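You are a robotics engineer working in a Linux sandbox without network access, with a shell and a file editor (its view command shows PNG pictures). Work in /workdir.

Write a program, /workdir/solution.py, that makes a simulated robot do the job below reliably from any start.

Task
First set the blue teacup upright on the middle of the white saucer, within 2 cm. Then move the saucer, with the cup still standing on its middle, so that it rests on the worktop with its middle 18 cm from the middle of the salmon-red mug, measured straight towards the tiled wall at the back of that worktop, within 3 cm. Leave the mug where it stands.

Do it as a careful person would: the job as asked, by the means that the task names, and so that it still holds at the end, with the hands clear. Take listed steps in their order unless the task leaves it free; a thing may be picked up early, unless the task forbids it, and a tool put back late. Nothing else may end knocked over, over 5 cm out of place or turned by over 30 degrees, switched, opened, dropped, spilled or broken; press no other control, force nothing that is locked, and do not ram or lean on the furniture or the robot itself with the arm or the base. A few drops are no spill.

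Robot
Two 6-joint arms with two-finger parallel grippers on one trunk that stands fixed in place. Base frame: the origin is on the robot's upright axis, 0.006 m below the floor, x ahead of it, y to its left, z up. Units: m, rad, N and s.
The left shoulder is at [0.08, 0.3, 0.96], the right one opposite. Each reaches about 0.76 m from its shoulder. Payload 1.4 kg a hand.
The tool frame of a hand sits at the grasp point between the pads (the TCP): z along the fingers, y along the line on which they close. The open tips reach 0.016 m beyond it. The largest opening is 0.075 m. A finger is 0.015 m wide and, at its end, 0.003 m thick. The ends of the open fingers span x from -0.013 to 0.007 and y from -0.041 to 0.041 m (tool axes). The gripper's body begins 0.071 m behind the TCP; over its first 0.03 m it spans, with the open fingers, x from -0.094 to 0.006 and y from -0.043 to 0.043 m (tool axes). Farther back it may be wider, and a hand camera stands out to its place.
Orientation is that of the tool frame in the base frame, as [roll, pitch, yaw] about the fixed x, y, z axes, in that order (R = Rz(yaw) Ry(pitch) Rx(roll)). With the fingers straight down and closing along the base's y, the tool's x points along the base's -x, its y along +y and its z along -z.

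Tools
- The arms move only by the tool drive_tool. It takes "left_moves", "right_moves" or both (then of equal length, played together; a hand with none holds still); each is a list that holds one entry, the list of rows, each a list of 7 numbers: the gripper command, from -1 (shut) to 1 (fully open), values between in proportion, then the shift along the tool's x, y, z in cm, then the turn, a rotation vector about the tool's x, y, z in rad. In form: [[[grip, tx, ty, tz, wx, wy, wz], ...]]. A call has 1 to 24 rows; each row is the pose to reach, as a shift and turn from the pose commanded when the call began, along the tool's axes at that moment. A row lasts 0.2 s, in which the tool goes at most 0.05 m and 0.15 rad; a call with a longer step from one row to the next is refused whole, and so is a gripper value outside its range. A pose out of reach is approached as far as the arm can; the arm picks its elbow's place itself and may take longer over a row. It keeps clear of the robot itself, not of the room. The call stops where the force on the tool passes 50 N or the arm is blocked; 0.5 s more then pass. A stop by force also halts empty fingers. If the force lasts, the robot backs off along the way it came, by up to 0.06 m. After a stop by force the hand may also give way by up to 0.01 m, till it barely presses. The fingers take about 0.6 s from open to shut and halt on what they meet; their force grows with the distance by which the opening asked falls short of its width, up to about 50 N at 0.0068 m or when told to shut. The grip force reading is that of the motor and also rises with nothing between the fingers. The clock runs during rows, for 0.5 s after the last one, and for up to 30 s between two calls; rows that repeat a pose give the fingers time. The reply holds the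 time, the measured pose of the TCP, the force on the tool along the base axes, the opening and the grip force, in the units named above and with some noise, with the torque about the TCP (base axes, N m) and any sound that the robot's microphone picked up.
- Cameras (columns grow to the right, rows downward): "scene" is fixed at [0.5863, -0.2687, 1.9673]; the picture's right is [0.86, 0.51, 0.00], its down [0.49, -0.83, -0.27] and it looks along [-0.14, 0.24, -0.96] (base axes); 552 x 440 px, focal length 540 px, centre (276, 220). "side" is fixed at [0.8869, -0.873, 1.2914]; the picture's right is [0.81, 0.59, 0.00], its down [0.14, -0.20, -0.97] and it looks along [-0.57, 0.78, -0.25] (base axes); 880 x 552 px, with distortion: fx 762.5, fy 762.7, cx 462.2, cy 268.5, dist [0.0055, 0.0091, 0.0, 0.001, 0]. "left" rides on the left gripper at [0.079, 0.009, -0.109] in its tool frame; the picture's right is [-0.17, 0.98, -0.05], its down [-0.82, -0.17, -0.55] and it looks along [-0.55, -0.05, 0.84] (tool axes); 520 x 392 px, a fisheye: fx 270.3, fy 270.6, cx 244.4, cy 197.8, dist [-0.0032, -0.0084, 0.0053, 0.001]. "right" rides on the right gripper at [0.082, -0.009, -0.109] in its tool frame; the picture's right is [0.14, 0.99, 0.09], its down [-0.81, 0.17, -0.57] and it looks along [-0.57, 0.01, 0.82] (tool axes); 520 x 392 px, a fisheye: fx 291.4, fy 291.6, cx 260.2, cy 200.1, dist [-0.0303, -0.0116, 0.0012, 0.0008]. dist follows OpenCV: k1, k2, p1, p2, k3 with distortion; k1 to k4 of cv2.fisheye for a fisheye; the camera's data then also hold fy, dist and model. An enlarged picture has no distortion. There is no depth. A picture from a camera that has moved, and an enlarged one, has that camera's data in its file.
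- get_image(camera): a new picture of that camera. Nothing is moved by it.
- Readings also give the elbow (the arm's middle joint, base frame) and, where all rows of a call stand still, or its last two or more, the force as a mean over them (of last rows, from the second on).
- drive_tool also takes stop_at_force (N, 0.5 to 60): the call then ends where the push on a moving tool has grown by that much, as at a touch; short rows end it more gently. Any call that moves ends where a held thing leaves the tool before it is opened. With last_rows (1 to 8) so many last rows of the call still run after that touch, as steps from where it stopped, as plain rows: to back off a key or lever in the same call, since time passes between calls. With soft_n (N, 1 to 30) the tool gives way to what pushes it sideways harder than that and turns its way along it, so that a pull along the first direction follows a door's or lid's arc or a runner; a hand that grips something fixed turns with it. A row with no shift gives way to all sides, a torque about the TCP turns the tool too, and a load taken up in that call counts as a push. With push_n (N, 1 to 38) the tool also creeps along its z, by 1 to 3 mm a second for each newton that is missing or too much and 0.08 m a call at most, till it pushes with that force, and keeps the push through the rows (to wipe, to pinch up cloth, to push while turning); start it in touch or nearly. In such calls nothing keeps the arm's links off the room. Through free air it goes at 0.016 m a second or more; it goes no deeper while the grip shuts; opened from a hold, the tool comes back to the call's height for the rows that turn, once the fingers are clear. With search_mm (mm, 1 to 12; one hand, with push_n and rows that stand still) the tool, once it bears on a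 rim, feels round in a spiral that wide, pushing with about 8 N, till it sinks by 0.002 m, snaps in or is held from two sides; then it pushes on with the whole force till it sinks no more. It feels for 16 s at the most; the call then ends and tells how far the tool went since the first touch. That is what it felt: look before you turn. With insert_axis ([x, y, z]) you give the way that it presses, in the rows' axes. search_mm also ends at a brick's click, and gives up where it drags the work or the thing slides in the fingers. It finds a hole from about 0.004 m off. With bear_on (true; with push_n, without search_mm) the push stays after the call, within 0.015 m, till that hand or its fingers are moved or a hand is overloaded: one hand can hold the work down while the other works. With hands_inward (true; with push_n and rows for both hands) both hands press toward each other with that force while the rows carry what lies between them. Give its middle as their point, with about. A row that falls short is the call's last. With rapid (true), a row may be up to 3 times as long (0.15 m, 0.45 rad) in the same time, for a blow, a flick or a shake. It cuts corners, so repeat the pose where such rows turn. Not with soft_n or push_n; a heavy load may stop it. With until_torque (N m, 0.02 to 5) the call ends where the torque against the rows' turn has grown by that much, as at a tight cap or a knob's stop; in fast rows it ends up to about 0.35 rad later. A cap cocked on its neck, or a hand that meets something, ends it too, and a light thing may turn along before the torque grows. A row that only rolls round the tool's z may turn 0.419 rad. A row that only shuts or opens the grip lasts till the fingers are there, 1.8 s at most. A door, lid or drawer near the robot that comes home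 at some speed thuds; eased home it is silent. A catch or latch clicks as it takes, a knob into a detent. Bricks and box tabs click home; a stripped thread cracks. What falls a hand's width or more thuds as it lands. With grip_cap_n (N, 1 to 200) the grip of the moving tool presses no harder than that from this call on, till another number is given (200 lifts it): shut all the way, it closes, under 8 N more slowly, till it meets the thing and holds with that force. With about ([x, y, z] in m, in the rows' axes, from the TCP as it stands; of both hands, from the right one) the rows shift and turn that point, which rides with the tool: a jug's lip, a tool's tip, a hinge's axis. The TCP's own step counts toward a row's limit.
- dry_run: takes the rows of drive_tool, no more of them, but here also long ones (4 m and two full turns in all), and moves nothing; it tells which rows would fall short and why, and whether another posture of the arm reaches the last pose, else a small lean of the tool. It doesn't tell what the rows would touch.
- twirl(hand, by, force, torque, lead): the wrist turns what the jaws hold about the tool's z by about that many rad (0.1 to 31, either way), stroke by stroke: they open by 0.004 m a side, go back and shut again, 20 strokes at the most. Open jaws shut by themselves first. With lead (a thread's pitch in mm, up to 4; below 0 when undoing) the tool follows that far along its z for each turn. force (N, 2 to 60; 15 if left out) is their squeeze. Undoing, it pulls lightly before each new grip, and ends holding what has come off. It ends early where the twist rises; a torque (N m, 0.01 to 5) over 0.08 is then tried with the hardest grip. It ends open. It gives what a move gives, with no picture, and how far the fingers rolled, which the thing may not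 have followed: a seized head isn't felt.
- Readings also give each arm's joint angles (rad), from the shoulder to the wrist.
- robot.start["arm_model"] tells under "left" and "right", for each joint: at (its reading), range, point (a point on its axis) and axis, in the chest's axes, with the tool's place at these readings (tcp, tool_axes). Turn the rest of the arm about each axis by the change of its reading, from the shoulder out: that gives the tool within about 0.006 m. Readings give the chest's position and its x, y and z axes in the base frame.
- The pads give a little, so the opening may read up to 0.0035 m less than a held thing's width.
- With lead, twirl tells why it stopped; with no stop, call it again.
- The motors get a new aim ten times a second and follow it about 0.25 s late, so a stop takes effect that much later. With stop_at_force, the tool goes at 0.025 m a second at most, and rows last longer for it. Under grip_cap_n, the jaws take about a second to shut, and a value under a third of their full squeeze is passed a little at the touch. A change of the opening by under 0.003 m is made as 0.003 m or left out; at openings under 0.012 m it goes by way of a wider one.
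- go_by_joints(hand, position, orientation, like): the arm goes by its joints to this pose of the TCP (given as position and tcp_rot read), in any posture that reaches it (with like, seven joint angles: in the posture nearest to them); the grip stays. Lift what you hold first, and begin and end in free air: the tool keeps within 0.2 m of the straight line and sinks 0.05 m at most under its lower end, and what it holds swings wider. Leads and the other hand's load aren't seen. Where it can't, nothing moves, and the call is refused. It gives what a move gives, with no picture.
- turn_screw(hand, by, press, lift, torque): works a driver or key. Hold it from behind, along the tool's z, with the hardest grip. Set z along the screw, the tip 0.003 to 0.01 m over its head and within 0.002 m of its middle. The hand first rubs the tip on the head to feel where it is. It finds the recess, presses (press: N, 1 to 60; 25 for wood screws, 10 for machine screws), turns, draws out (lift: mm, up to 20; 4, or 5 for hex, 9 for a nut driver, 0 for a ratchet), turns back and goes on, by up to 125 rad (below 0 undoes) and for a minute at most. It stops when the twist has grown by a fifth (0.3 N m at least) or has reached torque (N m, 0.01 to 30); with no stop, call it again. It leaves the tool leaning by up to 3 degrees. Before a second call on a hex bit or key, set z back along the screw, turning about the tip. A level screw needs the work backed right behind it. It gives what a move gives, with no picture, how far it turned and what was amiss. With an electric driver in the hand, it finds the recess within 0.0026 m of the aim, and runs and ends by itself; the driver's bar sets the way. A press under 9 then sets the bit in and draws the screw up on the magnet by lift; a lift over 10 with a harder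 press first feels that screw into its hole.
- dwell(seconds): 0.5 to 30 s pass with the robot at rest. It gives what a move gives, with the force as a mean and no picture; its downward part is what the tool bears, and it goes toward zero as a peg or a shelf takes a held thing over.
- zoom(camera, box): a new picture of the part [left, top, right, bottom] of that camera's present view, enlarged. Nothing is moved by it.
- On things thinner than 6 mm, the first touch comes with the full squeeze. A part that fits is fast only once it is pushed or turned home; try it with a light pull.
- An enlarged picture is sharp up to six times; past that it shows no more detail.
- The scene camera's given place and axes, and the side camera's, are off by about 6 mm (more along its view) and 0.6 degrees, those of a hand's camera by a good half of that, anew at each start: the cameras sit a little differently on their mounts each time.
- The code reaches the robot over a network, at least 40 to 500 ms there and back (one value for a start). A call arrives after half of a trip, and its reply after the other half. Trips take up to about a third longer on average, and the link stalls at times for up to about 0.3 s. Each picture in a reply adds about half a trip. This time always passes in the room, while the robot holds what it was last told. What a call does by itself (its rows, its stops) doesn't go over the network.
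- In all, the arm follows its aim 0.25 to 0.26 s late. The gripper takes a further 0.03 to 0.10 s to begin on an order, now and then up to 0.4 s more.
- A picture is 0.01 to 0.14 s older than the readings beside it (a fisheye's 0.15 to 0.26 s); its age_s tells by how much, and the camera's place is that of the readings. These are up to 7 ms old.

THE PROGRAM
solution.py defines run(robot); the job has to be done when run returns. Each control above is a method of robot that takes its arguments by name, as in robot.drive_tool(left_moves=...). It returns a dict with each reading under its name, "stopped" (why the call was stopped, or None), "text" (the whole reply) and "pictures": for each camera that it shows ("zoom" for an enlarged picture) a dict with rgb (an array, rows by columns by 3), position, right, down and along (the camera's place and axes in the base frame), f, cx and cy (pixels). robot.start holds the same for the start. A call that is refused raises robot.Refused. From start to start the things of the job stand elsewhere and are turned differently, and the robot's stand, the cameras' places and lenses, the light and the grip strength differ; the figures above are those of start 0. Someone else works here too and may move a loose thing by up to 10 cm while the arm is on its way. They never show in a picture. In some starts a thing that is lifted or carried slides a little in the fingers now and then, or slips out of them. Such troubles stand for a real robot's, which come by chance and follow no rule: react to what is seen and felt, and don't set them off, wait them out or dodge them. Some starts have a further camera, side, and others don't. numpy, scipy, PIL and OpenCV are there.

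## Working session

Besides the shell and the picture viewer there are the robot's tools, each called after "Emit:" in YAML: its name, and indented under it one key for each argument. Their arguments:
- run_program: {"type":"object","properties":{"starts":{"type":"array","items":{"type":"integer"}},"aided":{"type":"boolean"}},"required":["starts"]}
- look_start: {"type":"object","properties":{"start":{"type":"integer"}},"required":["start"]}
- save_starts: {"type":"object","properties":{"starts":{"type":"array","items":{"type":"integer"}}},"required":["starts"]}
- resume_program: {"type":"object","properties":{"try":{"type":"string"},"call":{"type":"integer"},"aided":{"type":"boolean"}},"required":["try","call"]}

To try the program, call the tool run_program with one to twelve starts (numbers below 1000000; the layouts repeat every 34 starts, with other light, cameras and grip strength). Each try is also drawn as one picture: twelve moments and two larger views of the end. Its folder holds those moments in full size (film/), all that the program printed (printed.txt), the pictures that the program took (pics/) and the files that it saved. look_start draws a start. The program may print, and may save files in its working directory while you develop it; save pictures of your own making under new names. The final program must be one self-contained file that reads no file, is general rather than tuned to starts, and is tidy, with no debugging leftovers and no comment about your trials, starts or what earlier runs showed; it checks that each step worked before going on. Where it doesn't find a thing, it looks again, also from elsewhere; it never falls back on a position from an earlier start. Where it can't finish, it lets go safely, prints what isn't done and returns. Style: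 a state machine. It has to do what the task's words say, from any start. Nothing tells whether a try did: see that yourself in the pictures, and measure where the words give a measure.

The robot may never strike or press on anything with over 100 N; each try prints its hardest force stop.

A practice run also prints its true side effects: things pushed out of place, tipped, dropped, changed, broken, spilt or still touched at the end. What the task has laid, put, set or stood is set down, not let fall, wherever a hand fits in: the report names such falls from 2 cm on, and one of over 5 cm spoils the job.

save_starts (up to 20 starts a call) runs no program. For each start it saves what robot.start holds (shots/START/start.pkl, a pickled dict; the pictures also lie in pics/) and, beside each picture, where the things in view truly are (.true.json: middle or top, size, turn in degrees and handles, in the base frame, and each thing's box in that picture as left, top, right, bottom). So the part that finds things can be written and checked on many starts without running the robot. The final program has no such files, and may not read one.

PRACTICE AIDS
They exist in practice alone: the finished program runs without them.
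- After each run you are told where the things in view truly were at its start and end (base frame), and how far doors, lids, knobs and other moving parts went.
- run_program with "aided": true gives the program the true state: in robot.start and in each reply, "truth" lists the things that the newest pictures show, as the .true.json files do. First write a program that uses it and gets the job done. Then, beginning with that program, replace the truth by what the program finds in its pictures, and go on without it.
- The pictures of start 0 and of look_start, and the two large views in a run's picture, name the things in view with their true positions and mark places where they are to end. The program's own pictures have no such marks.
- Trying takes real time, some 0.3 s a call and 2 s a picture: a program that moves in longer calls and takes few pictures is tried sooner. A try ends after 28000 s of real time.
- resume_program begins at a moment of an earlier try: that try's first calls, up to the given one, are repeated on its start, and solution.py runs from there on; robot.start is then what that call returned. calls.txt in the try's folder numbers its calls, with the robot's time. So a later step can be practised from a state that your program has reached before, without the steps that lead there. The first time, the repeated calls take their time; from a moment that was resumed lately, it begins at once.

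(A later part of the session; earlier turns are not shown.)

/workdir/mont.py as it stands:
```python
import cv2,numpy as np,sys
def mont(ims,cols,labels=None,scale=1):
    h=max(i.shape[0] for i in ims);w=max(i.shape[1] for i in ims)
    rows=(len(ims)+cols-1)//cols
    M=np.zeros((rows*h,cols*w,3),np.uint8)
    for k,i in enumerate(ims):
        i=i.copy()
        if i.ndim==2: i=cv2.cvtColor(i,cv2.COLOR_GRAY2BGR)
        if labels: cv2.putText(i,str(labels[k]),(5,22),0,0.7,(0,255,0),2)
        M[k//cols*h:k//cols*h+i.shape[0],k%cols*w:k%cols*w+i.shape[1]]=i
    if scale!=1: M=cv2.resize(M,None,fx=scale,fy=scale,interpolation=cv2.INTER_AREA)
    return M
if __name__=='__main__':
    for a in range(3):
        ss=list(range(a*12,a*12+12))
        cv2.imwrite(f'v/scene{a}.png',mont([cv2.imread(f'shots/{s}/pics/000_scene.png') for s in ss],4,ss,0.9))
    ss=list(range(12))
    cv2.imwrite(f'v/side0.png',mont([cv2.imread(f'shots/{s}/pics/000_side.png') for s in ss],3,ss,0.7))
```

View /workdir/v/a.png

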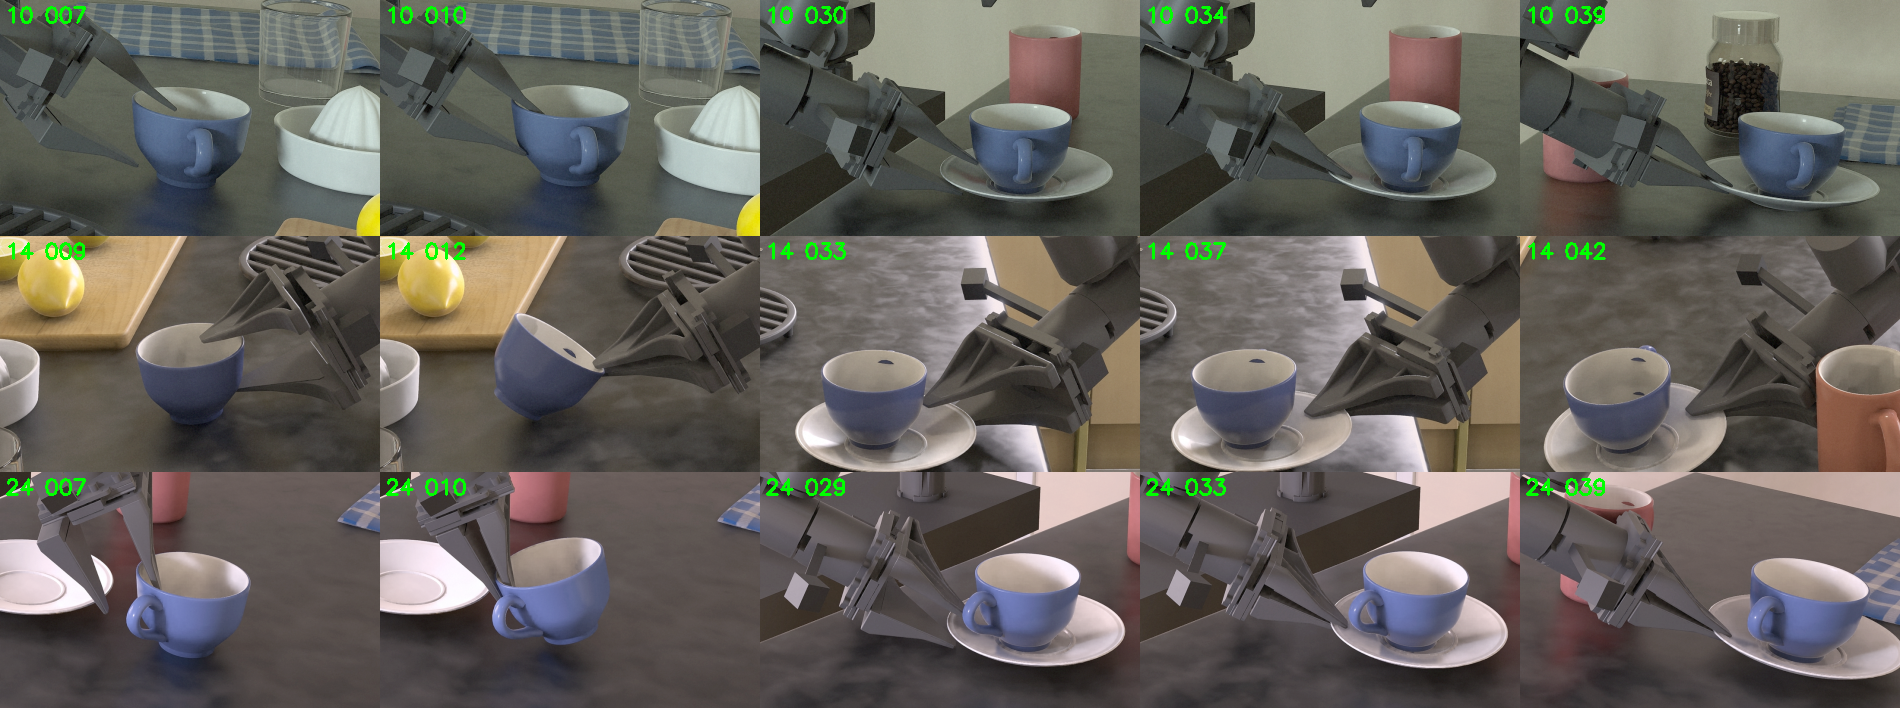

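```bash
cd /workdir && ls && cat dev/vis.py && cat dev/base.py
```

```text
dev
lib.py
log.txt
mont.py
pics
rows.py
runs
sheet.py
shots
solution.py
start0
summ.py
t1.py
t2.py
top.py
v
import numpy as np, cv2
from scipy.ndimage import map_coordinates, gaussian_filter1d, maximum_filter
from scipy.spatial.transform import Rotation
Z = np.array([0.0, 0.0, 1.0])
def unit(v):
    return v / (np.linalg.norm(v, axis=-1, keepdims=True) + 1e-12)
def heading(a):
    a=np.asarray(a,float)
    return np.stack([np.cos(a), np.sin(a), 0 * a], -1)
def turn_between(a, b):
    c = np.cross(a, b)
    return Rotation.from_rotvec(unit(c) * np.arctan2(np.linalg.norm(c), a @ b)).as_matrix()

class View:
    def __init__(self, picture):
        self.data = picture
        self.place = np.array(picture['position'], float)
        self.axes = np.array([picture[k] for k in ('right', 'down', 'along')], float)
        self.rgb = cv2.GaussianBlur(picture['rgb'].astype(np.float32), (0, 0), 0.7)
        r, g, b = np.log(self.rgb + 14).transpose(2, 0, 1)
        self.layers = {'red': 1.7 * r - b, 'green': g, 'blueness': b - r, 'redness': r - g}
        self.size = np.array(r.shape[::-1])
    def project(self, points):
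        x, y, z = np.moveaxis((points - self.place) @ self.axes.T, -1, 0)
        c = self.data
        if c.get('model') == 'fisheye':
            r = np.hypot(x, y) + 1e-9
            t = np.arctan2(r, z)
            k = t * np.polyval([*c['dist'][::-1], 1], t * t) / r
        else:
            k = 1 / np.maximum(z, 1e-6)
        return np.stack([c['cx'] + c['f'] * x * k, c['cy'] + c.get('fy', c['f']) * y * k], -1) - 0.5
    def shows(self, px):
        return ((px >= 0) & (px <= self.size - 1)).all(-1)
    def sample(self, layer, px):
        return map_coordinates(self.layers[layer], [px[..., 1], px[..., 0]], order=1, mode='nearest')

CUP_WALL = np.array([[0.0235, 0.007], [0.0305, 0.0145], [0.0365, 0.0235], [0.0403, 0.034], [0.0418, 0.045], [0.0428, 0.060]])
def ring(radius, height, layer, count=72):
    out = heading(np.arange(count) * 2 * np.pi / count)
    return out * radius + Z * height, np.cross(Z, out), out, layer
def flanks(wall, eye, layer, count=16):
    z = np.linspace(wall[0, 1] + 0.002, wall[-1, 1] - 0.002, count)
    r = np.interp(z, wall[:, 1], wall[:, 0])
    slope = np.gradient(r, z)
    c = (r + (eye[2] - z) * slope) / np.hypot(eye[0], eye[1])
    seen = np.abs(c) < 0.95
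    z, r, slope = (np.tile(v[seen], 2)[:, None] for v in (z, r, slope))
    half = np.arccos(c[seen])
    out = heading(np.arctan2(eye[1], eye[0]) + np.r_[half, -half])
    points, normal = out * r + Z * z, unit(out - Z * slope)
    return points, unit(np.cross(normal, points - eye)), normal, layer
def outline(kind, eye):
    if kind == 'saucer':
        return [ring(0.0745, 0.0185, 'green')]
    if kind == 'cup':
        return [ring(0.0415, 0.062, 'red'), flanks(CUP_WALL, eye, 'blueness')]
    return [ring(0.037, 0.095, 'green'), flanks(np.array([[0.0385, 0.01], [0.0385, 0.09]]), eye, 'redness', 6)]

def seek(view, kind, feet, gap=0.003):
    total, count = 0, 0
    for points, _, out, layer in outline(kind, view.place - feet.mean(0)):
        points, out = points[::2], out[::2]
        inner, outer = (view.sample(layer, view.project(feet[:, None] + points + s * out)) for s in (-gap, gap))
        total = total + np.clip(inner - outer, -0.2, 0.4).sum(1) / 0.4
        count += len(points)
    return total / count

def fit(view, kind, foot, axis=Z, scale=1.0, slack=(0.05, 0.05, 0.05, 0.1, 0.1, 1e-5), reach=0.006, draw=None):
    lean = turn_between(Z, axis)
    def pose(v):
        return foot + v[:3], lean @ Rotation.from_rotvec([v[3], v[4], 0]).as_matrix(), scale + v[5]
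    def image(v, points):
        p, R, s = pose(v)
        return view.project(p + s * points @ R.T)
    v = np.zeros(6)
    px_per_m = view.data['f'] / np.linalg.norm(foot - view.place)
    tol = max(0.6, 0.0005 * px_per_m)
    for share in (1, 0.7, 0.5, 0.35):
        p, R, _ = pose(v)
        steps = np.arange(-1, 1.001, 0.05) * (max(2.0, reach * share * px_per_m) + 1)
        found = []
        for points, along, out, layer in outline(kind, R.T @ (view.place - p)):
            px = image(v, points)
            normal = unit(image(v, points + 1e-4 * along) - px)[:, ::-1] * [1, -1]
            normal *= np.sign(((image(v, points + 1e-4 * out) - px) * normal).sum(1))[:, None]
            line = px[:, None] + steps[:, None] * normal[:, None]
            drop = view.sample(layer, line - 1.2*normal[:, None]) - view.sample(layer, line + 1.2*normal[:, None])
            best = drop.argmax(1)
            good = (drop.max(1) > 0.08) & (best > 0) & (best < len(steps) - 1) & view.shows(px)
            found.append((points, px + steps[best, None] * normal, normal, good))
        points, edge, normal, good = (np.concatenate(c) for c in zip(*found))
        def miss(w):
            return ((image(w, points) - edge) * normal).sum(1)
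        for width in (4, 3, 2, 1.5, 1, 1):
            e = miss(v)
            J = np.stack([(miss(v + d) - e) / 1e-5 for d in np.eye(6) * 1e-5], 1)
            w = good / (1 + (e / (tol * width * (0.6 + share))) ** 2) ** 2 / (2*tol) ** 2
            prior = 1 / np.square(slack)
            v = v - np.linalg.solve(J.T @ (J * w[:, None]) + np.diag(prior), J.T @ (w * e) + prior * v)
    p, R, s = pose(v)
    inl = good & (np.abs(miss(v)) < 1.5 * tol)
    if draw is not None:
        for a,b in zip(image(v,points),inl): cv2.circle(draw,tuple(int(round(x*8)) for x in a),10,(0,255,0) if b else (0,0,255),-1,cv2.LINE_AA,3)
    return p, R[:, 2], s, float(inl.mean())
def grid(centre, half, step):
    return centre + np.stack(np.meshgrid(*[np.arange(-h, h + 1e-9, step) for h in half]), -1).reshape(-1, 3)
def locate(view,kind,foot,half=(0.04,0.04,0.03),draw=None):
    g=grid(foot,half,0.005); g=grid(g[seek(view,kind,g,0.004).argmax()],[0.008]*3,0.002)
    return fit(view,kind,g[seek(view,kind,g,0.002).argmax()],draw=draw)
import numpy as np, cv2, pickle
from scipy.spatial.transform import Rotation as Ro
np.set_printoptions(precision=4,suppress=True,linewidth=200)
BASE={'left':np.array([0.06,0.3,0.96]),'right':np.array([0.06,-0.3,0.96])}
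UP,FORE,BEND,W1,W2,OFF=0.264,0.2523,0.2402,0.074,0.1663,0.044
def tool_rot(az,tilt,roll):
    return Ro.from_euler('ZYZ',[az,np.pi-tilt,roll]).as_matrix()
def ik(hand,p,R):
    Q=p-W2*R[:,2]-OFF*R[:,0]-BASE[hand]
    az=np.arctan2(Q[1],Q[0]); r=np.array([np.cos(az),np.sin(az),0]); n=np.array([-r[1],r[0],0])
    psi=-np.arcsin(R[:,2]@n); th=np.arctan2(R[:,2]@r,R[2,2])%(2*np.pi)
    u=np.sin(th)*r+np.array([0,0,np.cos(th)]); x0=np.cross(n,u); y0=np.cross(R[:,2],x0)
    roll=np.arctan2(R[:,0]@y0,R[:,0]@x0)
    W=Q-W1*u; a=W@r-0.02; b=W[2]; d=np.hypot(a,b)
    e=np.arccos(np.clip((d*d-UP**2-FORE**2)/(2*UP*FORE),-1,1))
    q2=np.arctan2(a,b)-np.arctan2(FORE*np.sin(e),UP+FORE*np.cos(e)); q4=e+BEND
    s=1 if hand=='right' else -1
    return np.array([s*az,q2,0,q4,th-q2-q4,np.pi/2+s*psi,s*roll]),d
def proj(c,P):
    P=np.asarray(P,float); d=P-np.array(c['position'])
    x=d@np.array(c['right']);y=d@np.array(c['down']);z=d@np.array(c['along'])
    return np.stack([c['cx']+c['f']*x/z,c['cy']+c['f']*y/z],-1)
class Arm:
    def __init__(s,robot,hand):
        s.robot=robot;s.hand=hand;s.read(robot.start);s.cp,s.cR=s.p.copy(),s.R.copy();s.grip=s.open/0.0375-1
    def read(s,r):
        h=s.hand;s.r=r;s.p=np.array(r[h+'_position']);s.R=Ro.from_euler('xyz',r[h+'_tcp_rot']).as_matrix();s.open=r[h+'_opening'];s.f=np.array(r[h+'_contact_force']);s.q=np.array(r[h+'_joint angles'])
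    def log(s,tag):
        r=s.r
        extra=[l for l in r['text'].split('\n') if not l.startswith(('left_','right_','chest','clock')) and 'allow a turn' not in l]
        print(f"{tag} t={r['clock']} p={s.p} err={np.round((s.p-s.cp)*1000,1)} rot={np.round(np.degrees(Ro.from_matrix(s.cR.T@s.R).as_rotvec()),1)} f={s.f} open={s.open} gf={r[s.hand+'_grasp_force']}",r['stopped'] or '',extra or '')
    def joints(s,p,R,tag='J'):
        q,d=ik(s.hand,np.array(p),R)
        r=s.robot.go_by_joints(hand=s.hand,position=[float(x) for x in p],orientation=[float(x) for x in Ro.from_matrix(R).as_euler('xyz')],like=[float(x) for x in q])
        s.read(r);s.cp=np.array(p,float);s.cR=R;s.log(tag)
    def move(s,p=None,R=None,opening=None,step=0.03,turn=0.12,hold=0,tag='M',**kw):
        p=s.cp if p is None else np.array(p,float);R=s.cR if R is None else R
        g0=s.grip
        if opening is not None: s.grip=opening/0.0375-1
        w=Ro.from_matrix(s.cR.T@R).as_rotvec()
        n=int(max(1,np.ceil(np.linalg.norm(p-s.cp)/step),np.ceil(np.linalg.norm(w)/turn)))
        poses=[(s.cp+(p-s.cp)*k/n,s.cR@Ro.from_rotvec(w*k/n).as_matrix()) for k in range(1,n+1)]+[(p,R)]*hold
        for i in range(0,len(poses),24):
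            ch=poses[i:i+24]
            rows=[[float(s.grip)]+(100*s.cR.T@(a-s.cp)).tolist()+Ro.from_matrix(s.cR.T@b).as_rotvec().tolist() for a,b in ch]
            r=s.robot.drive_tool(**{s.hand+'_moves':[rows]},**kw);s.read(r);s.cp,s.cR=ch[-1]
            if r['stopped']: break
        s.log(tag)
        if r['stopped']: s.cp,s.cR=s.p.copy(),s.R.copy()
def zoom(robot,cam,P,size):
    c=CAMS[cam];uv=proj(c,P);h=size/2*c['f']/np.linalg.norm(np.array(P)-c['position']);H,W=c['rgb'].shape[:2];w=h*W/H
    b=[max(0,uv[0]-w),max(0,uv[1]-h),min(W,uv[0]+w),min(H,uv[1]+h)]
    try: return robot.zoom(camera=cam,box=[int(x) for x in b])
    except robot.Refused as e: print(e)
CAMS={}
def things(r): return {t['name']:t for t in r['truth']}
def body(t):
    y=np.radians(t['yaw']); o=0.013 if t['name']=='teacup' else (t['size'][0]-t['size'][1])/2
    return np.array(t['centre'][:2])-o*np.array([np.cos(y),np.sin(y)])
def show(r,names=('teacup','saucer')):
    T=things(r)
    print('    TRUTH',[(n,np.round(body(T[n]),3).tolist(),T[n]['yaw'],T[n]['tilt'],T[n]['foot_top_z']) for n in names if n in T])
import builtins
_log=open('log.txt','w')
def print(*a): builtins.print(*a,file=_log,flush=True)
Z=np.array([0,0,1.])
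def rim_rot(phi,beta,a2,side):
    n=np.array([np.cos(phi),np.sin(phi),0]); e=-np.cos(beta)*Z-np.sin(beta)*n; y=side*(np.cos(beta)*n-np.sin(beta)*Z)
    x=np.cross(y,e); z=np.cos(a2)*e-np.sin(a2)*x
    return np.stack([np.cross(y,z),y,z],1),n,e
def ok(hand,p,R,dmax=0.512):
    q,d=ik(hand,p,R)
    return d<dmax and abs(q[4])<1.5 and abs(q[6])<2.0 and q[3]<2.9
def settle(A,p,R,n=3,**kw):
    A.move(p,R,**kw); print('     dq',A.q-ik(A.hand,A.cp,A.cR)[0])
    for i in range(n):
        e=p-A.p
        if np.linalg.norm(e)<0.002: break
        A.move(A.cp+e,tag='  c');
def look(robot,A,kind,t):
    r=robot.get_image(camera=A.hand); p,a,s,q=locate(View(r['pictures'][A.hand]),kind,t)
    print('  LOOK',kind,np.round((p-t)*1000,1),np.round(np.degrees(a[:2]),1),q); show(r)
    return p,a
def fk(hand,q):
    s=1 if hand=='right' else -1
    az=s*q[0]; r=heading(az); dr=lambda a: np.sin(a)*r+np.cos(a)*Z
    th=q[1]+q[3]+q[4]
    R=Ro.from_euler('ZY',[az,th]).as_matrix()@Ro.from_euler('XZ',[s*(q[5]-np.pi/2),s*q[6]]).as_matrix()
    return BASE[hand]+0.02*r+UP*dr(q[1])+FORE*dr(q[1]+q[3]-BEND)+W1*dr(th)+W2*R[:,2]+OFF*R[:,0],R
LAG=np.array([0.003,0.011,0,0.006,0.006,0.005,0.005])
def go(A,p,R,fix=1,tag='G',**kw):
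    q=ik(A.hand,p,R)[0]; qm=ik(A.hand,A.p,A.R)[0]; qc=q+LAG*np.clip((q-qm)/0.004,-1,1)
    quiet=A.log; A.log=lambda t:None
    A.move(*fk(A.hand,qc),**kw); es=[np.round((A.p-p)*1000,1)]
    for i in range(fix):
        e=p-A.p
        if abs(e[2])<0.0035 or A.r['stopped']: break
        r=np.hypot(*(p-BASE[A.hand])[:2]); dq=-e[2]/r; lag=qc[1]-ik(A.hand,A.p,A.R)[0][1]
        qc[1]+=dq+(np.sign(dq)*0.011 if lag*dq<0 else 0)
        A.move(*fk(A.hand,qc),step=0.006); es.append(np.round((A.p-p)*1000,1))
    A.log=quiet; print(tag,*es,'open',A.open,'f',A.f,A.r['stopped'] or '','REACH' if 'out of reach' in A.r['text'] else '')
def near_pose(hand,foot,s,yoff,side,bmin=6,lift=0.0):
    v=foot-BASE[hand]; az=np.arctan2(v[1],v[0])
    for b in range(bmin,85):
        R,n,e=rim_rot(az+np.pi+side*0.1,np.radians(b),0,side); p=foot+0.062*Z+0.0405*n+(s-0.014)*e+side*yoff*R[:,1]+0.006*R[:,0]
        if ok(hand,p,R,0.508) and ok(hand,p+lift*Z,R,0.508): return p,R,e,b,az
    raise Exception('far')
def show(r,names=('teacup',)):
    T=things(r)
    print('    TRUTH',*[(np.round(body(T[n]),3).tolist(),T[n]['centre'][2],T[n]['yaw'],T[n]['tilt']) for n in names if n in T])
def near_pose(hand,foot,s,k,side,bmin=6,lift=0.0):
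    v=foot-BASE[hand]; az=np.arctan2(v[1],v[0])
    for b in range(bmin,85):
        R,n,e=rim_rot(az+np.pi+side*0.1,np.radians(b),0,side); p=foot+0.062*Z+0.0405*n+(s-0.014)*e+side*k*b*R[:,1]+0.006*R[:,0]
        if ok(hand,p,R,0.508) and ok(hand,p+lift*Z,R,0.508): return p,R,e,b,az
    raise Exception('far')
def lagq(A): print('      dq',np.round((A.q-ik(A.hand,A.cp,A.cR)[0])*1000),'r',np.round(np.hypot(*(A.p-BASE[A.hand])[:2]),3),'tilt',np.round(np.degrees(np.arccos(-A.R[2,2]))))
```

```bash
cd /workdir && cat dev/e5.py && cat lib.py && cat rows.py && ls runs dev
```

```text
def run(robot):
    CAMS.update(robot.start['pictures']);T=things(robot.start);z0=T['saucer']['foot_top_z'][0]
    A=Arm(robot,'right');d=np.radians;B=BASE['right'];side=1
    if A.p[2]<1: A.move(A.p+[0,0,0.13])
    cup=np.r_[body(T['teacup']),z0]; sau=np.r_[body(T['saucer']),z0]
    bmin={0.767:62,0.741:70}.get(T['teacup']['centre'][0],6)
    goal=np.r_[body(T['mug']),z0]+0.18*heading(d(T['mug']['yaw']-90))
    p,R,e,b,az=near_pose('right',cup,0.022,0.0003,side,bmin)
    A.joints(p+0.14*Z-0.17*heading(az),R); off=np.array([0,0,0.012])
    back=lambda b:np.cos(d(min(0.6*b,40)))*Z-np.sin(d(min(0.6*b,40)))*heading(az)
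    for k in range(3):
        p,R,e,b,az=near_pose('right',cup+off,0.022,0.0003,side,bmin)
        w0=min(0.05,0.0006*b+0.024)
        go(A,p+0.045*back(b)-0.01*heading(az),R,opening=w0,hold=2,fix=0)
        r=robot.get_image(camera='scene'); now=np.r_[body(things(r)['teacup']),z0]
        if np.linalg.norm(now-cup)<0.01: break
        print('MOVED',now-cup); cup=now
    c,ax=look(robot,A,'cup',cup); off=c-cup
    p,R,e,b,az=near_pose('right',c,0.022,0.0003,side,bmin); print('beta',b,'D',np.hypot(*(cup-B)[:2])-0.02)
    go(A,p+0.03*back(b),R,step=0.012,fix=0)
    go(A,p,R,step=0.01)
    zoom(robot,'side',cup+0.05*Z,0.2)
    A.move(opening=0.0,grip_cap_n=7); show(zoom(robot,'side',cup+0.05*Z,0.2))
    A.move(opening=0.0,grip_cap_n=30); 
    p2,R2,e2,b2,az2=near_pose('right',sau+off*0.7+0.006*Z,0.02,0.0,side,lift=0.035);print('b2',b2)
    go(A,p+0.05*Z-0.02*heading(az),R,step=0.012); lagq(A); show(A.r)
    go(A,p2+0.035*Z,R2,step=0.02,turn=0.08); lagq(A); look(robot,A,'saucer',sau)
    go(A,p2,R2,step=0.01); lagq(A)
    A.move(opening=0.014);A.move(opening=0.03)
    A.move(A.cp+0.04*Z-0.005*heading(az),step=0.015); show(A.r,('teacup','saucer'))
    T=things(A.r); sau=np.r_[body(T['saucer']),z0]
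    v=goal-sau; path=np.arctan2(v[1],v[0]); v=goal-B; azg=np.arctan2(v[1],v[0])
    def pose(c,a,ax=Z,h=0.018):
        R,n,e=rim_rot(a+np.pi,d(62),0,side); return c+0.070*n+h*Z+0.005*R[:,0],turn_between(Z,ax)@R
    p,R=pose(sau+off*0.5,azg)
    go(A,p-0.035*heading(azg)+0.07*Z,R,opening=0.026,fix=0)
    go(A,p-0.04*heading(azg)+0.02*Z,R,fix=0)
    c,ax=look(robot,A,'saucer',sau)
    p,R=pose(c,azg,ax,0.021)
    go(A,p-0.03*heading(azg),R,step=0.01); go(A,p,R,step=0.008,fix=0); show(zoom(robot,'side',p+0.03*Z,0.2),('teacup','saucer'))
    A.move(opening=0.0,grip_cap_n=7); show(A.r,('teacup','saucer'))
    A.move(opening=0.0,grip_cap_n=15); show(zoom(robot,'side',p+0.03*Z,0.2),('teacup','saucer'))
    for f in (0.33,0.66,1):
        p,R=pose(c+(goal-sau)*f+0.006*f*Z,azg,ax,0.02)
        go(A,p,R,step=0.012,fix=0); show(A.r,('teacup','saucer'))
    zoom(robot,'side',p+0.03*Z,0.2); look(robot,A,'saucer',goal)
    A.move(opening=0.022); show(A.r,('teacup','saucer'))
    go(A,p-0.04*heading(azg)+0.005*Z,R,step=0.01,fix=0); show(A.r,('teacup','saucer')); print('goal',goal)
import json,glob,pickle,os
import numpy as np, cv2
from mont import mont
def start(s): return pickle.load(open(f'shots/{s}/start.pkl','rb'))
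def truth(s):
    th={}
    for f in glob.glob(f'shots/{s}/pics/*.true.json'):
        for t in json.load(open(f))['things']: th[t['name']]=t
    return th
def body(t):
    y=np.radians(t['yaw']); o=(t['size'][0]-t['size'][1])/2
    return np.array(t['centre'][:2])-o*np.array([np.cos(y),np.sin(y)])
def layout(s):
    th=truth(s); a=np.radians(th['mug']['yaw']-90)
    m=body(th['mug'])
    return dict(cup=body(th['teacup']),saucer=np.array(th['saucer']['centre'][:2]),mug=m,goal=m+0.18*np.array([np.cos(a),np.sin(a)]),z=th['saucer']['foot_top_z'][0],ang=a,hy=np.radians(th['teacup']['yaw']),mugr=th['mug']['size'][1]/2,mugh=th['mug']['size'][2])
def proj(c,P):
    P=np.asarray(P,float); d=P-np.array(c['position'])
    x=d@np.array(c['right']);y=d@np.array(c['down']);z=d@np.array(c['along'])
    fy=c.get('fy',c['f'])
    if c.get('model')=='fisheye':
        r=np.hypot(x,y)+1e-12; t=np.arctan2(r,z); k=c['dist']
        td=t*(1+k[0]*t**2+k[1]*t**4+k[2]*t**6+k[3]*t**8); u=x/r*td; v=y/r*td
    else:
        u=x/z;v=y/z
        if c.get('model')=='radial':
            k=c['dist'];r2=u*u+v*v;g=1+k[0]*r2+k[1]*r2*r2+k[4]*r2**3
            u,v=u*g+2*k[2]*u*v+k[3]*(r2+2*u*u),v*g+k[2]*(r2+2*v*v)+2*k[3]*u*v
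    return np.stack([c['cx']+c['f']*u,c['cy']+fy*v],-1)
from lib import *
import sys
pat=sys.argv[2]; n=int(sys.argv[3]); W=int(sys.argv[4]) if len(sys.argv)>4 else 380
ims=[];lab=[]
for D in sorted(sum([glob.glob(f'runs/{p}*') for p in sys.argv[1].split(',')],[])):
    fs=[f for f in sorted(glob.glob(D+'/pics/*.png')) if any(p in os.path.basename(f) for p in pat.split(',')) and '/000_' not in f][-n:]
    for k in range(n):
        if k<len(fs):
            i=cv2.imread(fs[k]); i=cv2.resize(i,(W,int(W*i.shape[0]/i.shape[1])),interpolation=cv2.INTER_AREA); ims.append((255*(i/255.)**0.7).astype(np.uint8)); lab.append(D.split('start')[1]+' '+os.path.basename(fs[k])[:3])
        else: ims.append(np.zeros((10,10,3),np.uint8)); lab.append('')
cv2.imwrite('v/a.png',mont(ims,n,lab))
dev:
base.py
e1.py
e2.py
e3.py
e4.py
e5.py
vis.py

runs:
003_start0
004_start24
005_start10
005_start14
005_start17
005_start24
006_start43
006_start58
006_start9
007_start10
007_start14
007_start24
007_start7
008_start10
008_start14
008_start24
```

```bash
cd /workdir && cat top.py mont.py; cat runs/008_start10/log.txt; ls runs/008_start10 runs/008_start10/pics; cat runs/008_start10/calls.txt | head -50; cat shots/21/pics/000_scene.true.json | head -c 2500; cat shots/21/pics/000_scene.json
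```

```text
from lib import *
ims=[]
res=0.0028
for s in range(34):
    L=layout(s); c=start(s)['pictures']['scene']
    xs=np.arange(0.98,0.28,-res); ys=np.arange(0.42,-0.5,-res)
    X,Y=np.meshgrid(xs,ys,indexing='ij')
    uv=proj(c,np.stack([X,Y,X*0+L['z']],-1)).astype(np.float32)
    im=cv2.remap(c['rgb'][:,:,::-1],uv[...,0],uv[...,1],cv2.INTER_LINEAR)
    im=(255*(im/255.)**0.7).astype(np.uint8)
    f=lambda p:(int((0.42-p[1])/res),int((0.98-p[0])/res))
    cv2.circle(im,f(L['goal']),int(0.075/res),(0,255,0),1)
    cv2.line(im,f(L['goal']),f(L['saucer']),(0,255,0),1)
    cv2.line(im,f(L['cup']),f([0.06,-0.3]),(0,255,255),1)
    cv2.drawMarker(im,f(c['position']),(0,0,255),0,8)
    ims.append(im)
cv2.imwrite('v/top.png',mont(ims,6,list(range(34))))
import cv2,numpy as np,sys
def mont(ims,cols,labels=None,scale=1):
    h=max(i.shape[0] for i in ims);w=max(i.shape[1] for i in ims)
    rows=(len(ims)+cols-1)//cols
    M=np.zeros((rows*h,cols*w,3),np.uint8)
    for k,i in enumerate(ims):
        i=i.copy()
        if i.ndim==2: i=cv2.cvtColor(i,cv2.COLOR_GRAY2BGR)
        if labels: cv2.putText(i,str(labels[k]),(5,22),0,0.7,(0,255,0),2)
        M[k//cols*h:k//cols*h+i.shape[0],k%cols*w:k%cols*w+i.shape[1]]=i
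    if scale!=1: M=cv2.resize(M,None,fx=scale,fy=scale,interpolation=cv2.INTER_AREA)
    return M
if __name__=='__main__':
    for a in range(3):
        ss=list(range(a*12,a*12+12))
        cv2.imwrite(f'v/scene{a}.png',mont([cv2.imread(f'shots/{s}/pics/000_scene.png') for s in ss],4,ss,0.9))
    ss=list(range(12))
    cv2.imwrite(f'v/side0.png',mont([cv2.imread(f'shots/{s}/pics/000_side.png') for s in ss],3,ss,0.7))
J t=1.5 p=[ 0.5695 -0.1003  1.1018] err=[-2.6 -0.   3. ] rot=[0.2 0.  0.3] f=[-6.9 -1.9 -2.3] open=0.0749 gf=0.1  
G [1.6 0.2 3.7] open 0.0499 f [-7.9 -3.  -1.2]  
  LOOK cup [-2.7  0.9 16.3] [-1.7 -1.2] 0.6826923076923077
    TRUTH ([0.764, -0.01], 0.948, -75.0, 0)
beta 62 D 0.7408850018983547
G [-0.7  0.6  1.1] open 0.0499 f [-14.   -6.8  -2.4]  
G [-1.4  0.7 -0.6] open 0.0499 f [-14.9  -7.1  -1.8]  
M t=9.1 p=[ 0.7265 -0.0353  0.9753] err=[-0.7  0.2  6.2] rot=[0.7 0.1 0.2] f=[-3.2 -1.1  1.4] open=0.0295 gf=4.9  
    TRUTH ([0.764, -0.009], 0.949, -72.0, 3)
M t=11.1 p=[ 0.7218 -0.0362  0.9546] err=[ -5.4  -0.7 -14.5] rot=[-2.6 -0.2  0.6] f=[5.1 2.5 0. ] open=0.0058 gf=27.9 stopped in row 1 (right hand): the held thing left the tool; the commanded pose is now the measured one ['stopped in row 1 (right hand): the held thing left the tool; the commanded pose is now the measured one']
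b2 10
G [-13.1  -4.3 -59.2] [-17.1  -6.9 -10.4] open 0.0058 f [ 9.9  4.6 -3.6]  
      dq [-0. 54.  0. 33. 93. -8.  9.] r 0.679 tilt 57.0
    TRUTH ([0.733, -0.023], 1.006, -70.0, 45)
G [ -7.1  -2.5 -17.4] [-8.6 -3.8 -0.4] open 0.0058 f [ 1.6  1.6 -3.5]  
      dq [ -3.  31.   0.  19.  12. -16.  -5.] r 0.44 tilt 9.0
  LOOK saucer [-3.6 13.6  5.3] [-1.2 -3.9] 0.6388888888888888
    TRUTH ([0.47, -0.057], 0.994, -64.0, 2)
G [-3.5 -0.4 -5.1] [-3.4 -0.7 -5.2] open 0.0058 f [ 1.1  1.  -2.2]  
      dq [  0.  24.   0.   6.   9. -16.   1.] r 0.446 tilt 9.0
M t=24.2 p=[ 0.4469 -0.0761  0.9922] err=[-1.8  0.6 -6.6] rot=[-0.9 -0.7 -0. ] f=[3.7 1.1 1.2] open=0.0139 gf=0.3  
M t=25.3 p=[ 0.4476 -0.0767  0.993 ] err=[-1.1 -0.  -5.8] rot=[-0.9 -0.3 -0.1] f=[-0.8 -1.7 -1.7] open=0.0298 gf=0.0  
M t=26.5 p=[ 0.4432 -0.0789  1.0432] err=[-0.9 -0.3  4.4] rot=[ 0.7 -0.1 -0.2] f=[-1.7 -1.3 -1.2] open=0.0298 gf=0.0  
    TRUTH ([0.475, -0.054], 0.954, -64.0, 0) ([0.479, -0.048], 0.927, 128.0, 0)
G [-0.   0.2  0.4] open 0.0259 f [4.  2.3 2. ]  
G [ 0.   0.5 -1.2] open 0.0259 f [-0.2 -0.1  3.5]  
  LOOK saucer [-5.   9.6 18.4] [-2.7 -2.9] 0.625
    TRUTH ([0.475, -0.054], 0.954, -64.0, 0)
G [-0.3 -0.2 -2. ] open 0.0259 f [0.6 0.6 3.4]  
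G [-0.6  0.5 -2. ] open 0.0259 f [-4.4 -3.8  0.3]  
    TRUTH ([0.475, -0.053], 0.954, -64.0, 0) ([0.479, -0.048], 0.927, 128.0, 0)
M t=36.0 p=[ 0.4257 -0.0895  0.9529] err=[-1.9 -1.1 -2.7] rot=[-0.6 -0.1  0. ] f=[-1.3 -0.4 -1.5] open=0.0026 gf=8.8  
    TRUTH ([0.482, -0.05], 0.956, -64.0, 3) ([0.481, -0.047], 0.928, 127.0, 3)
M t=37.4 p=[ 0.4257 -0.0895  0.9527] err=[-1.9 -1.1 -2.9] rot=[-0.7 -0.2  0.1] f=[-2.  -1.5 -1.2] open=0.0026 gf=16.5  
    TRUTH ([0.481, -0.05], 0.955, -64.0, 3) ([0.481, -0.047], 0.928, 127.0, 3)
G [-0.1 -4.9 -4.9] open 0.0026 f [-4.4 -7.1  0. ]  
    TRUTH ([0.519, 0.022], 0.956, -65.0, 3) ([0.518, 0.026], 0.928, 127.0, 3)
G [ 0.3 -6.5 -5.7] open 0.0026 f [-2.6 -5.3 -1.1]  
    TRUTH ([0.554, 0.101], 0.956, -65.0, 3) ([0.554, 0.104], 0.928, 127.0, 3)
G [ 1.6 -7.2 -6.4] open 0.0026 f [-4.4 -8.7 -0.7]  
    TRUTH ([0.592, 0.182], 0.956, -65.0, 4) ([0.592, 0.185], 0.929, 126.0, 4)
  LOOK saucer [-0.2  6.1 17. ] [ 1.  -1.7] 0.4444444444444444
    TRUTH ([0.592, 0.182], 0.956, -65.0, 4)
M t=45.6 p=[0.5333 0.146  0.954 ] err=[ 1.6 -7.1 -1.8] rot=[-0.6  0.9  0.2] f=[-3.5 -5.7 -1.2] open=0.0216 gf=0.0  
    TRUTH ([0.592, 0.182], 0.954, -65.0, 0) ([0.591, 0.185], 0.927, 126.0, 0)
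G [ 0.5  0.2 -2.2] open 0.0216 f [ 4.4  5.1 -0.7]  
    TRUTH ([0.592, 0.182], 0.954, -65.0, 0) ([0.591, 0.185], 0.927, 126.0, 0)
goal [0.5849 0.1941 0.917 ]
runs/008_start10:
calls.txt
film
film.png
log.txt
pics
printed.txt
solution.py

runs/008_start10/pics:
000_left.json
000_left.png
000_right.json
000_right.png
000_scene.json
000_scene.png
000_side.json
000_side.png
003_scene.json
003_scene.png
004_right.json
004_right.png
007_zoom.json
007_zoom.png
010_zoom.json
010_zoom.png
017_right.json
017_right.png
027_right.json
027_right.png
030_zoom.json
030_zoom.png
034_zoom.json
034_zoom.png
039_zoom.json
039_zoom.png
040_right.json
040_right.png
1 1.5 s go_by_joints
2 3.7 s drive_tool
3 3.8 s get_image
4 4.0 s get_image
5 5.1 s drive_tool
6 6.7 s drive_tool
7 6.9 s zoom
8 9.1 s drive_tool
9 9.2 s zoom
10 11.1 s drive_tool
11 13.1 s drive_tool
12 15.8 s drive_tool
13 19.2 s drive_tool
14 20.4 s drive_tool
15 20.5 s get_image
16 22.4 s drive_tool
17 23.2 s drive_tool
18 24.2 s drive_tool
19 25.3 s drive_tool
20 26.5 s drive_tool
21 29.0 s drive_tool
22 30.1 s drive_tool
23 30.1 s get_image
24 31.4 s drive_tool
25 33.0 s drive_tool
26 33.2 s zoom
27 36.0 s drive_tool
28 37.4 s drive_tool
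29 37.5 s zoom
30 39.7 s drive_tool
31 42.0 s drive_tool
32 44.2 s drive_tool
33 44.3 s zoom
34 44.5 s get_image
35 45.6 s drive_tool
36 47.2 s drive_tool
{"time_s": 0.0, "things": [{"name": "teacup", "centre": [0.671, -0.026, 0.934], "size": [0.112, 0.086, 0.062], "yaw": -102.0, "tilt": 0, "foot_top_z": [0.903, 0.965], "handles": [[0.66, -0.077, 0.944]], "box": [353, 219, 395, 271]}, {"name": "saucer", "centre": [0.515, -0.142, 0.913], "size": [0.15, 0.148, 0.02], "yaw": 89.0, "tilt": 0, "foot_top_z": [0.903, 0.923], "box": [296, 289, 364, 359]}, {"name": "deep worktop", "top": [0.874, -0.013, 0.903], "size": [1.24, 0.54], "yaw": -84.0}, {"name": "kitchen roll", "centre": [0.442, 0.409, 1.021], "size": [0.121, 0.121, 0.235], "yaw": 173.0, "tilt": 0, "foot_top_z": [0.903, 1.138], "box": [152, 45, 228, 142]}, {"name": "bag of flour", "centre": [0.502, -0.457, 0.997], "size": [0.121, 0.081, 0.188], "yaw": 164.0, "tilt": 0, "foot_top_z": [0.903, 1.091]}, {"name": "top drawer unit drawer", "centre": [0.591, -0.376, 0.772], "handles": [[0.347, -0.401, 0.79]], "moves": "slides", "axis": [-0.99, -0.1, 0.0], "now": 0.0, "shut_open": [0.0, 0.475]}, {"name": "mug", "centre": [0.437, 0.203, 0.952], "size": [0.119, 0.08, 0.098], "yaw": 96.0, "tilt": 0, "foot_top_z": [0.903, 1.001], "handles": [[0.432, 0.258, 0.96]], "box": [217, 168, 256, 221]}, {"name": "second drawer unit drawer", "centre": [0.591, -0.376, 0.628], "handles": [[0.347, -0.401, 0.646]], "moves": "slides", "axis": [-0.99, -0.1, 0.0], "now": 0.0, "shut_open": [0.0, 0.475]}, {"name": "trivet", "centre": [0.691, -0.234, 0.912], "size": [0.18, 0.18, 0.018], "yaw": -74.0, "tilt": 0, "foot_top_z": [0.903, 0.921], "box": [379, 288, 460, 371]}, {"name": "teaspoon", "centre": [0.698, -0.433, 0.91], "size": [0.14, 0.029, 0.014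], "yaw": 17.0, "tilt": 0, "foot_top_z": [0.903, 0.917], "handles": [[0.68, -0.439, 0.91]], "box": [437, 389, 486, 435]}, {"name": "condiment bottle", "centre": [0.551, 0.048, 1.02], "size": [0.066, 0.066, 0.233], "yaw": 19.0, "tilt": 0, "foot_top_z": [0.903, 1.136], "box": [294, 217, 330, 253]}]}{"position": [0.4316, 0.0096, 1.9851], "right": [0.9105, -0.4135, 0.0], "down": [-0.4101, -0.9031, -0.1275], "along": [0.0527, 0.1161, -0.9918], "f": 477.4, "cx": 276.0, "cy": 220.0, "age_s": 0.073}
```

```bash
cd /workdir && cat > sc.py <<'E'
from lib import *
import sys
ss=[int(a) for a in sys.argv[2:]]
ims=[cv2.imread(f'shots/{s}/pics/000_{sys.argv[1]}.png') for s in ss]
cv2.imwrite('v/a.png',mont(ims,3,[str(s) for s in ss]))
E
python sc.py scene 0 2 5 13 18 21 26 31 32
```

```text
(no output)
```

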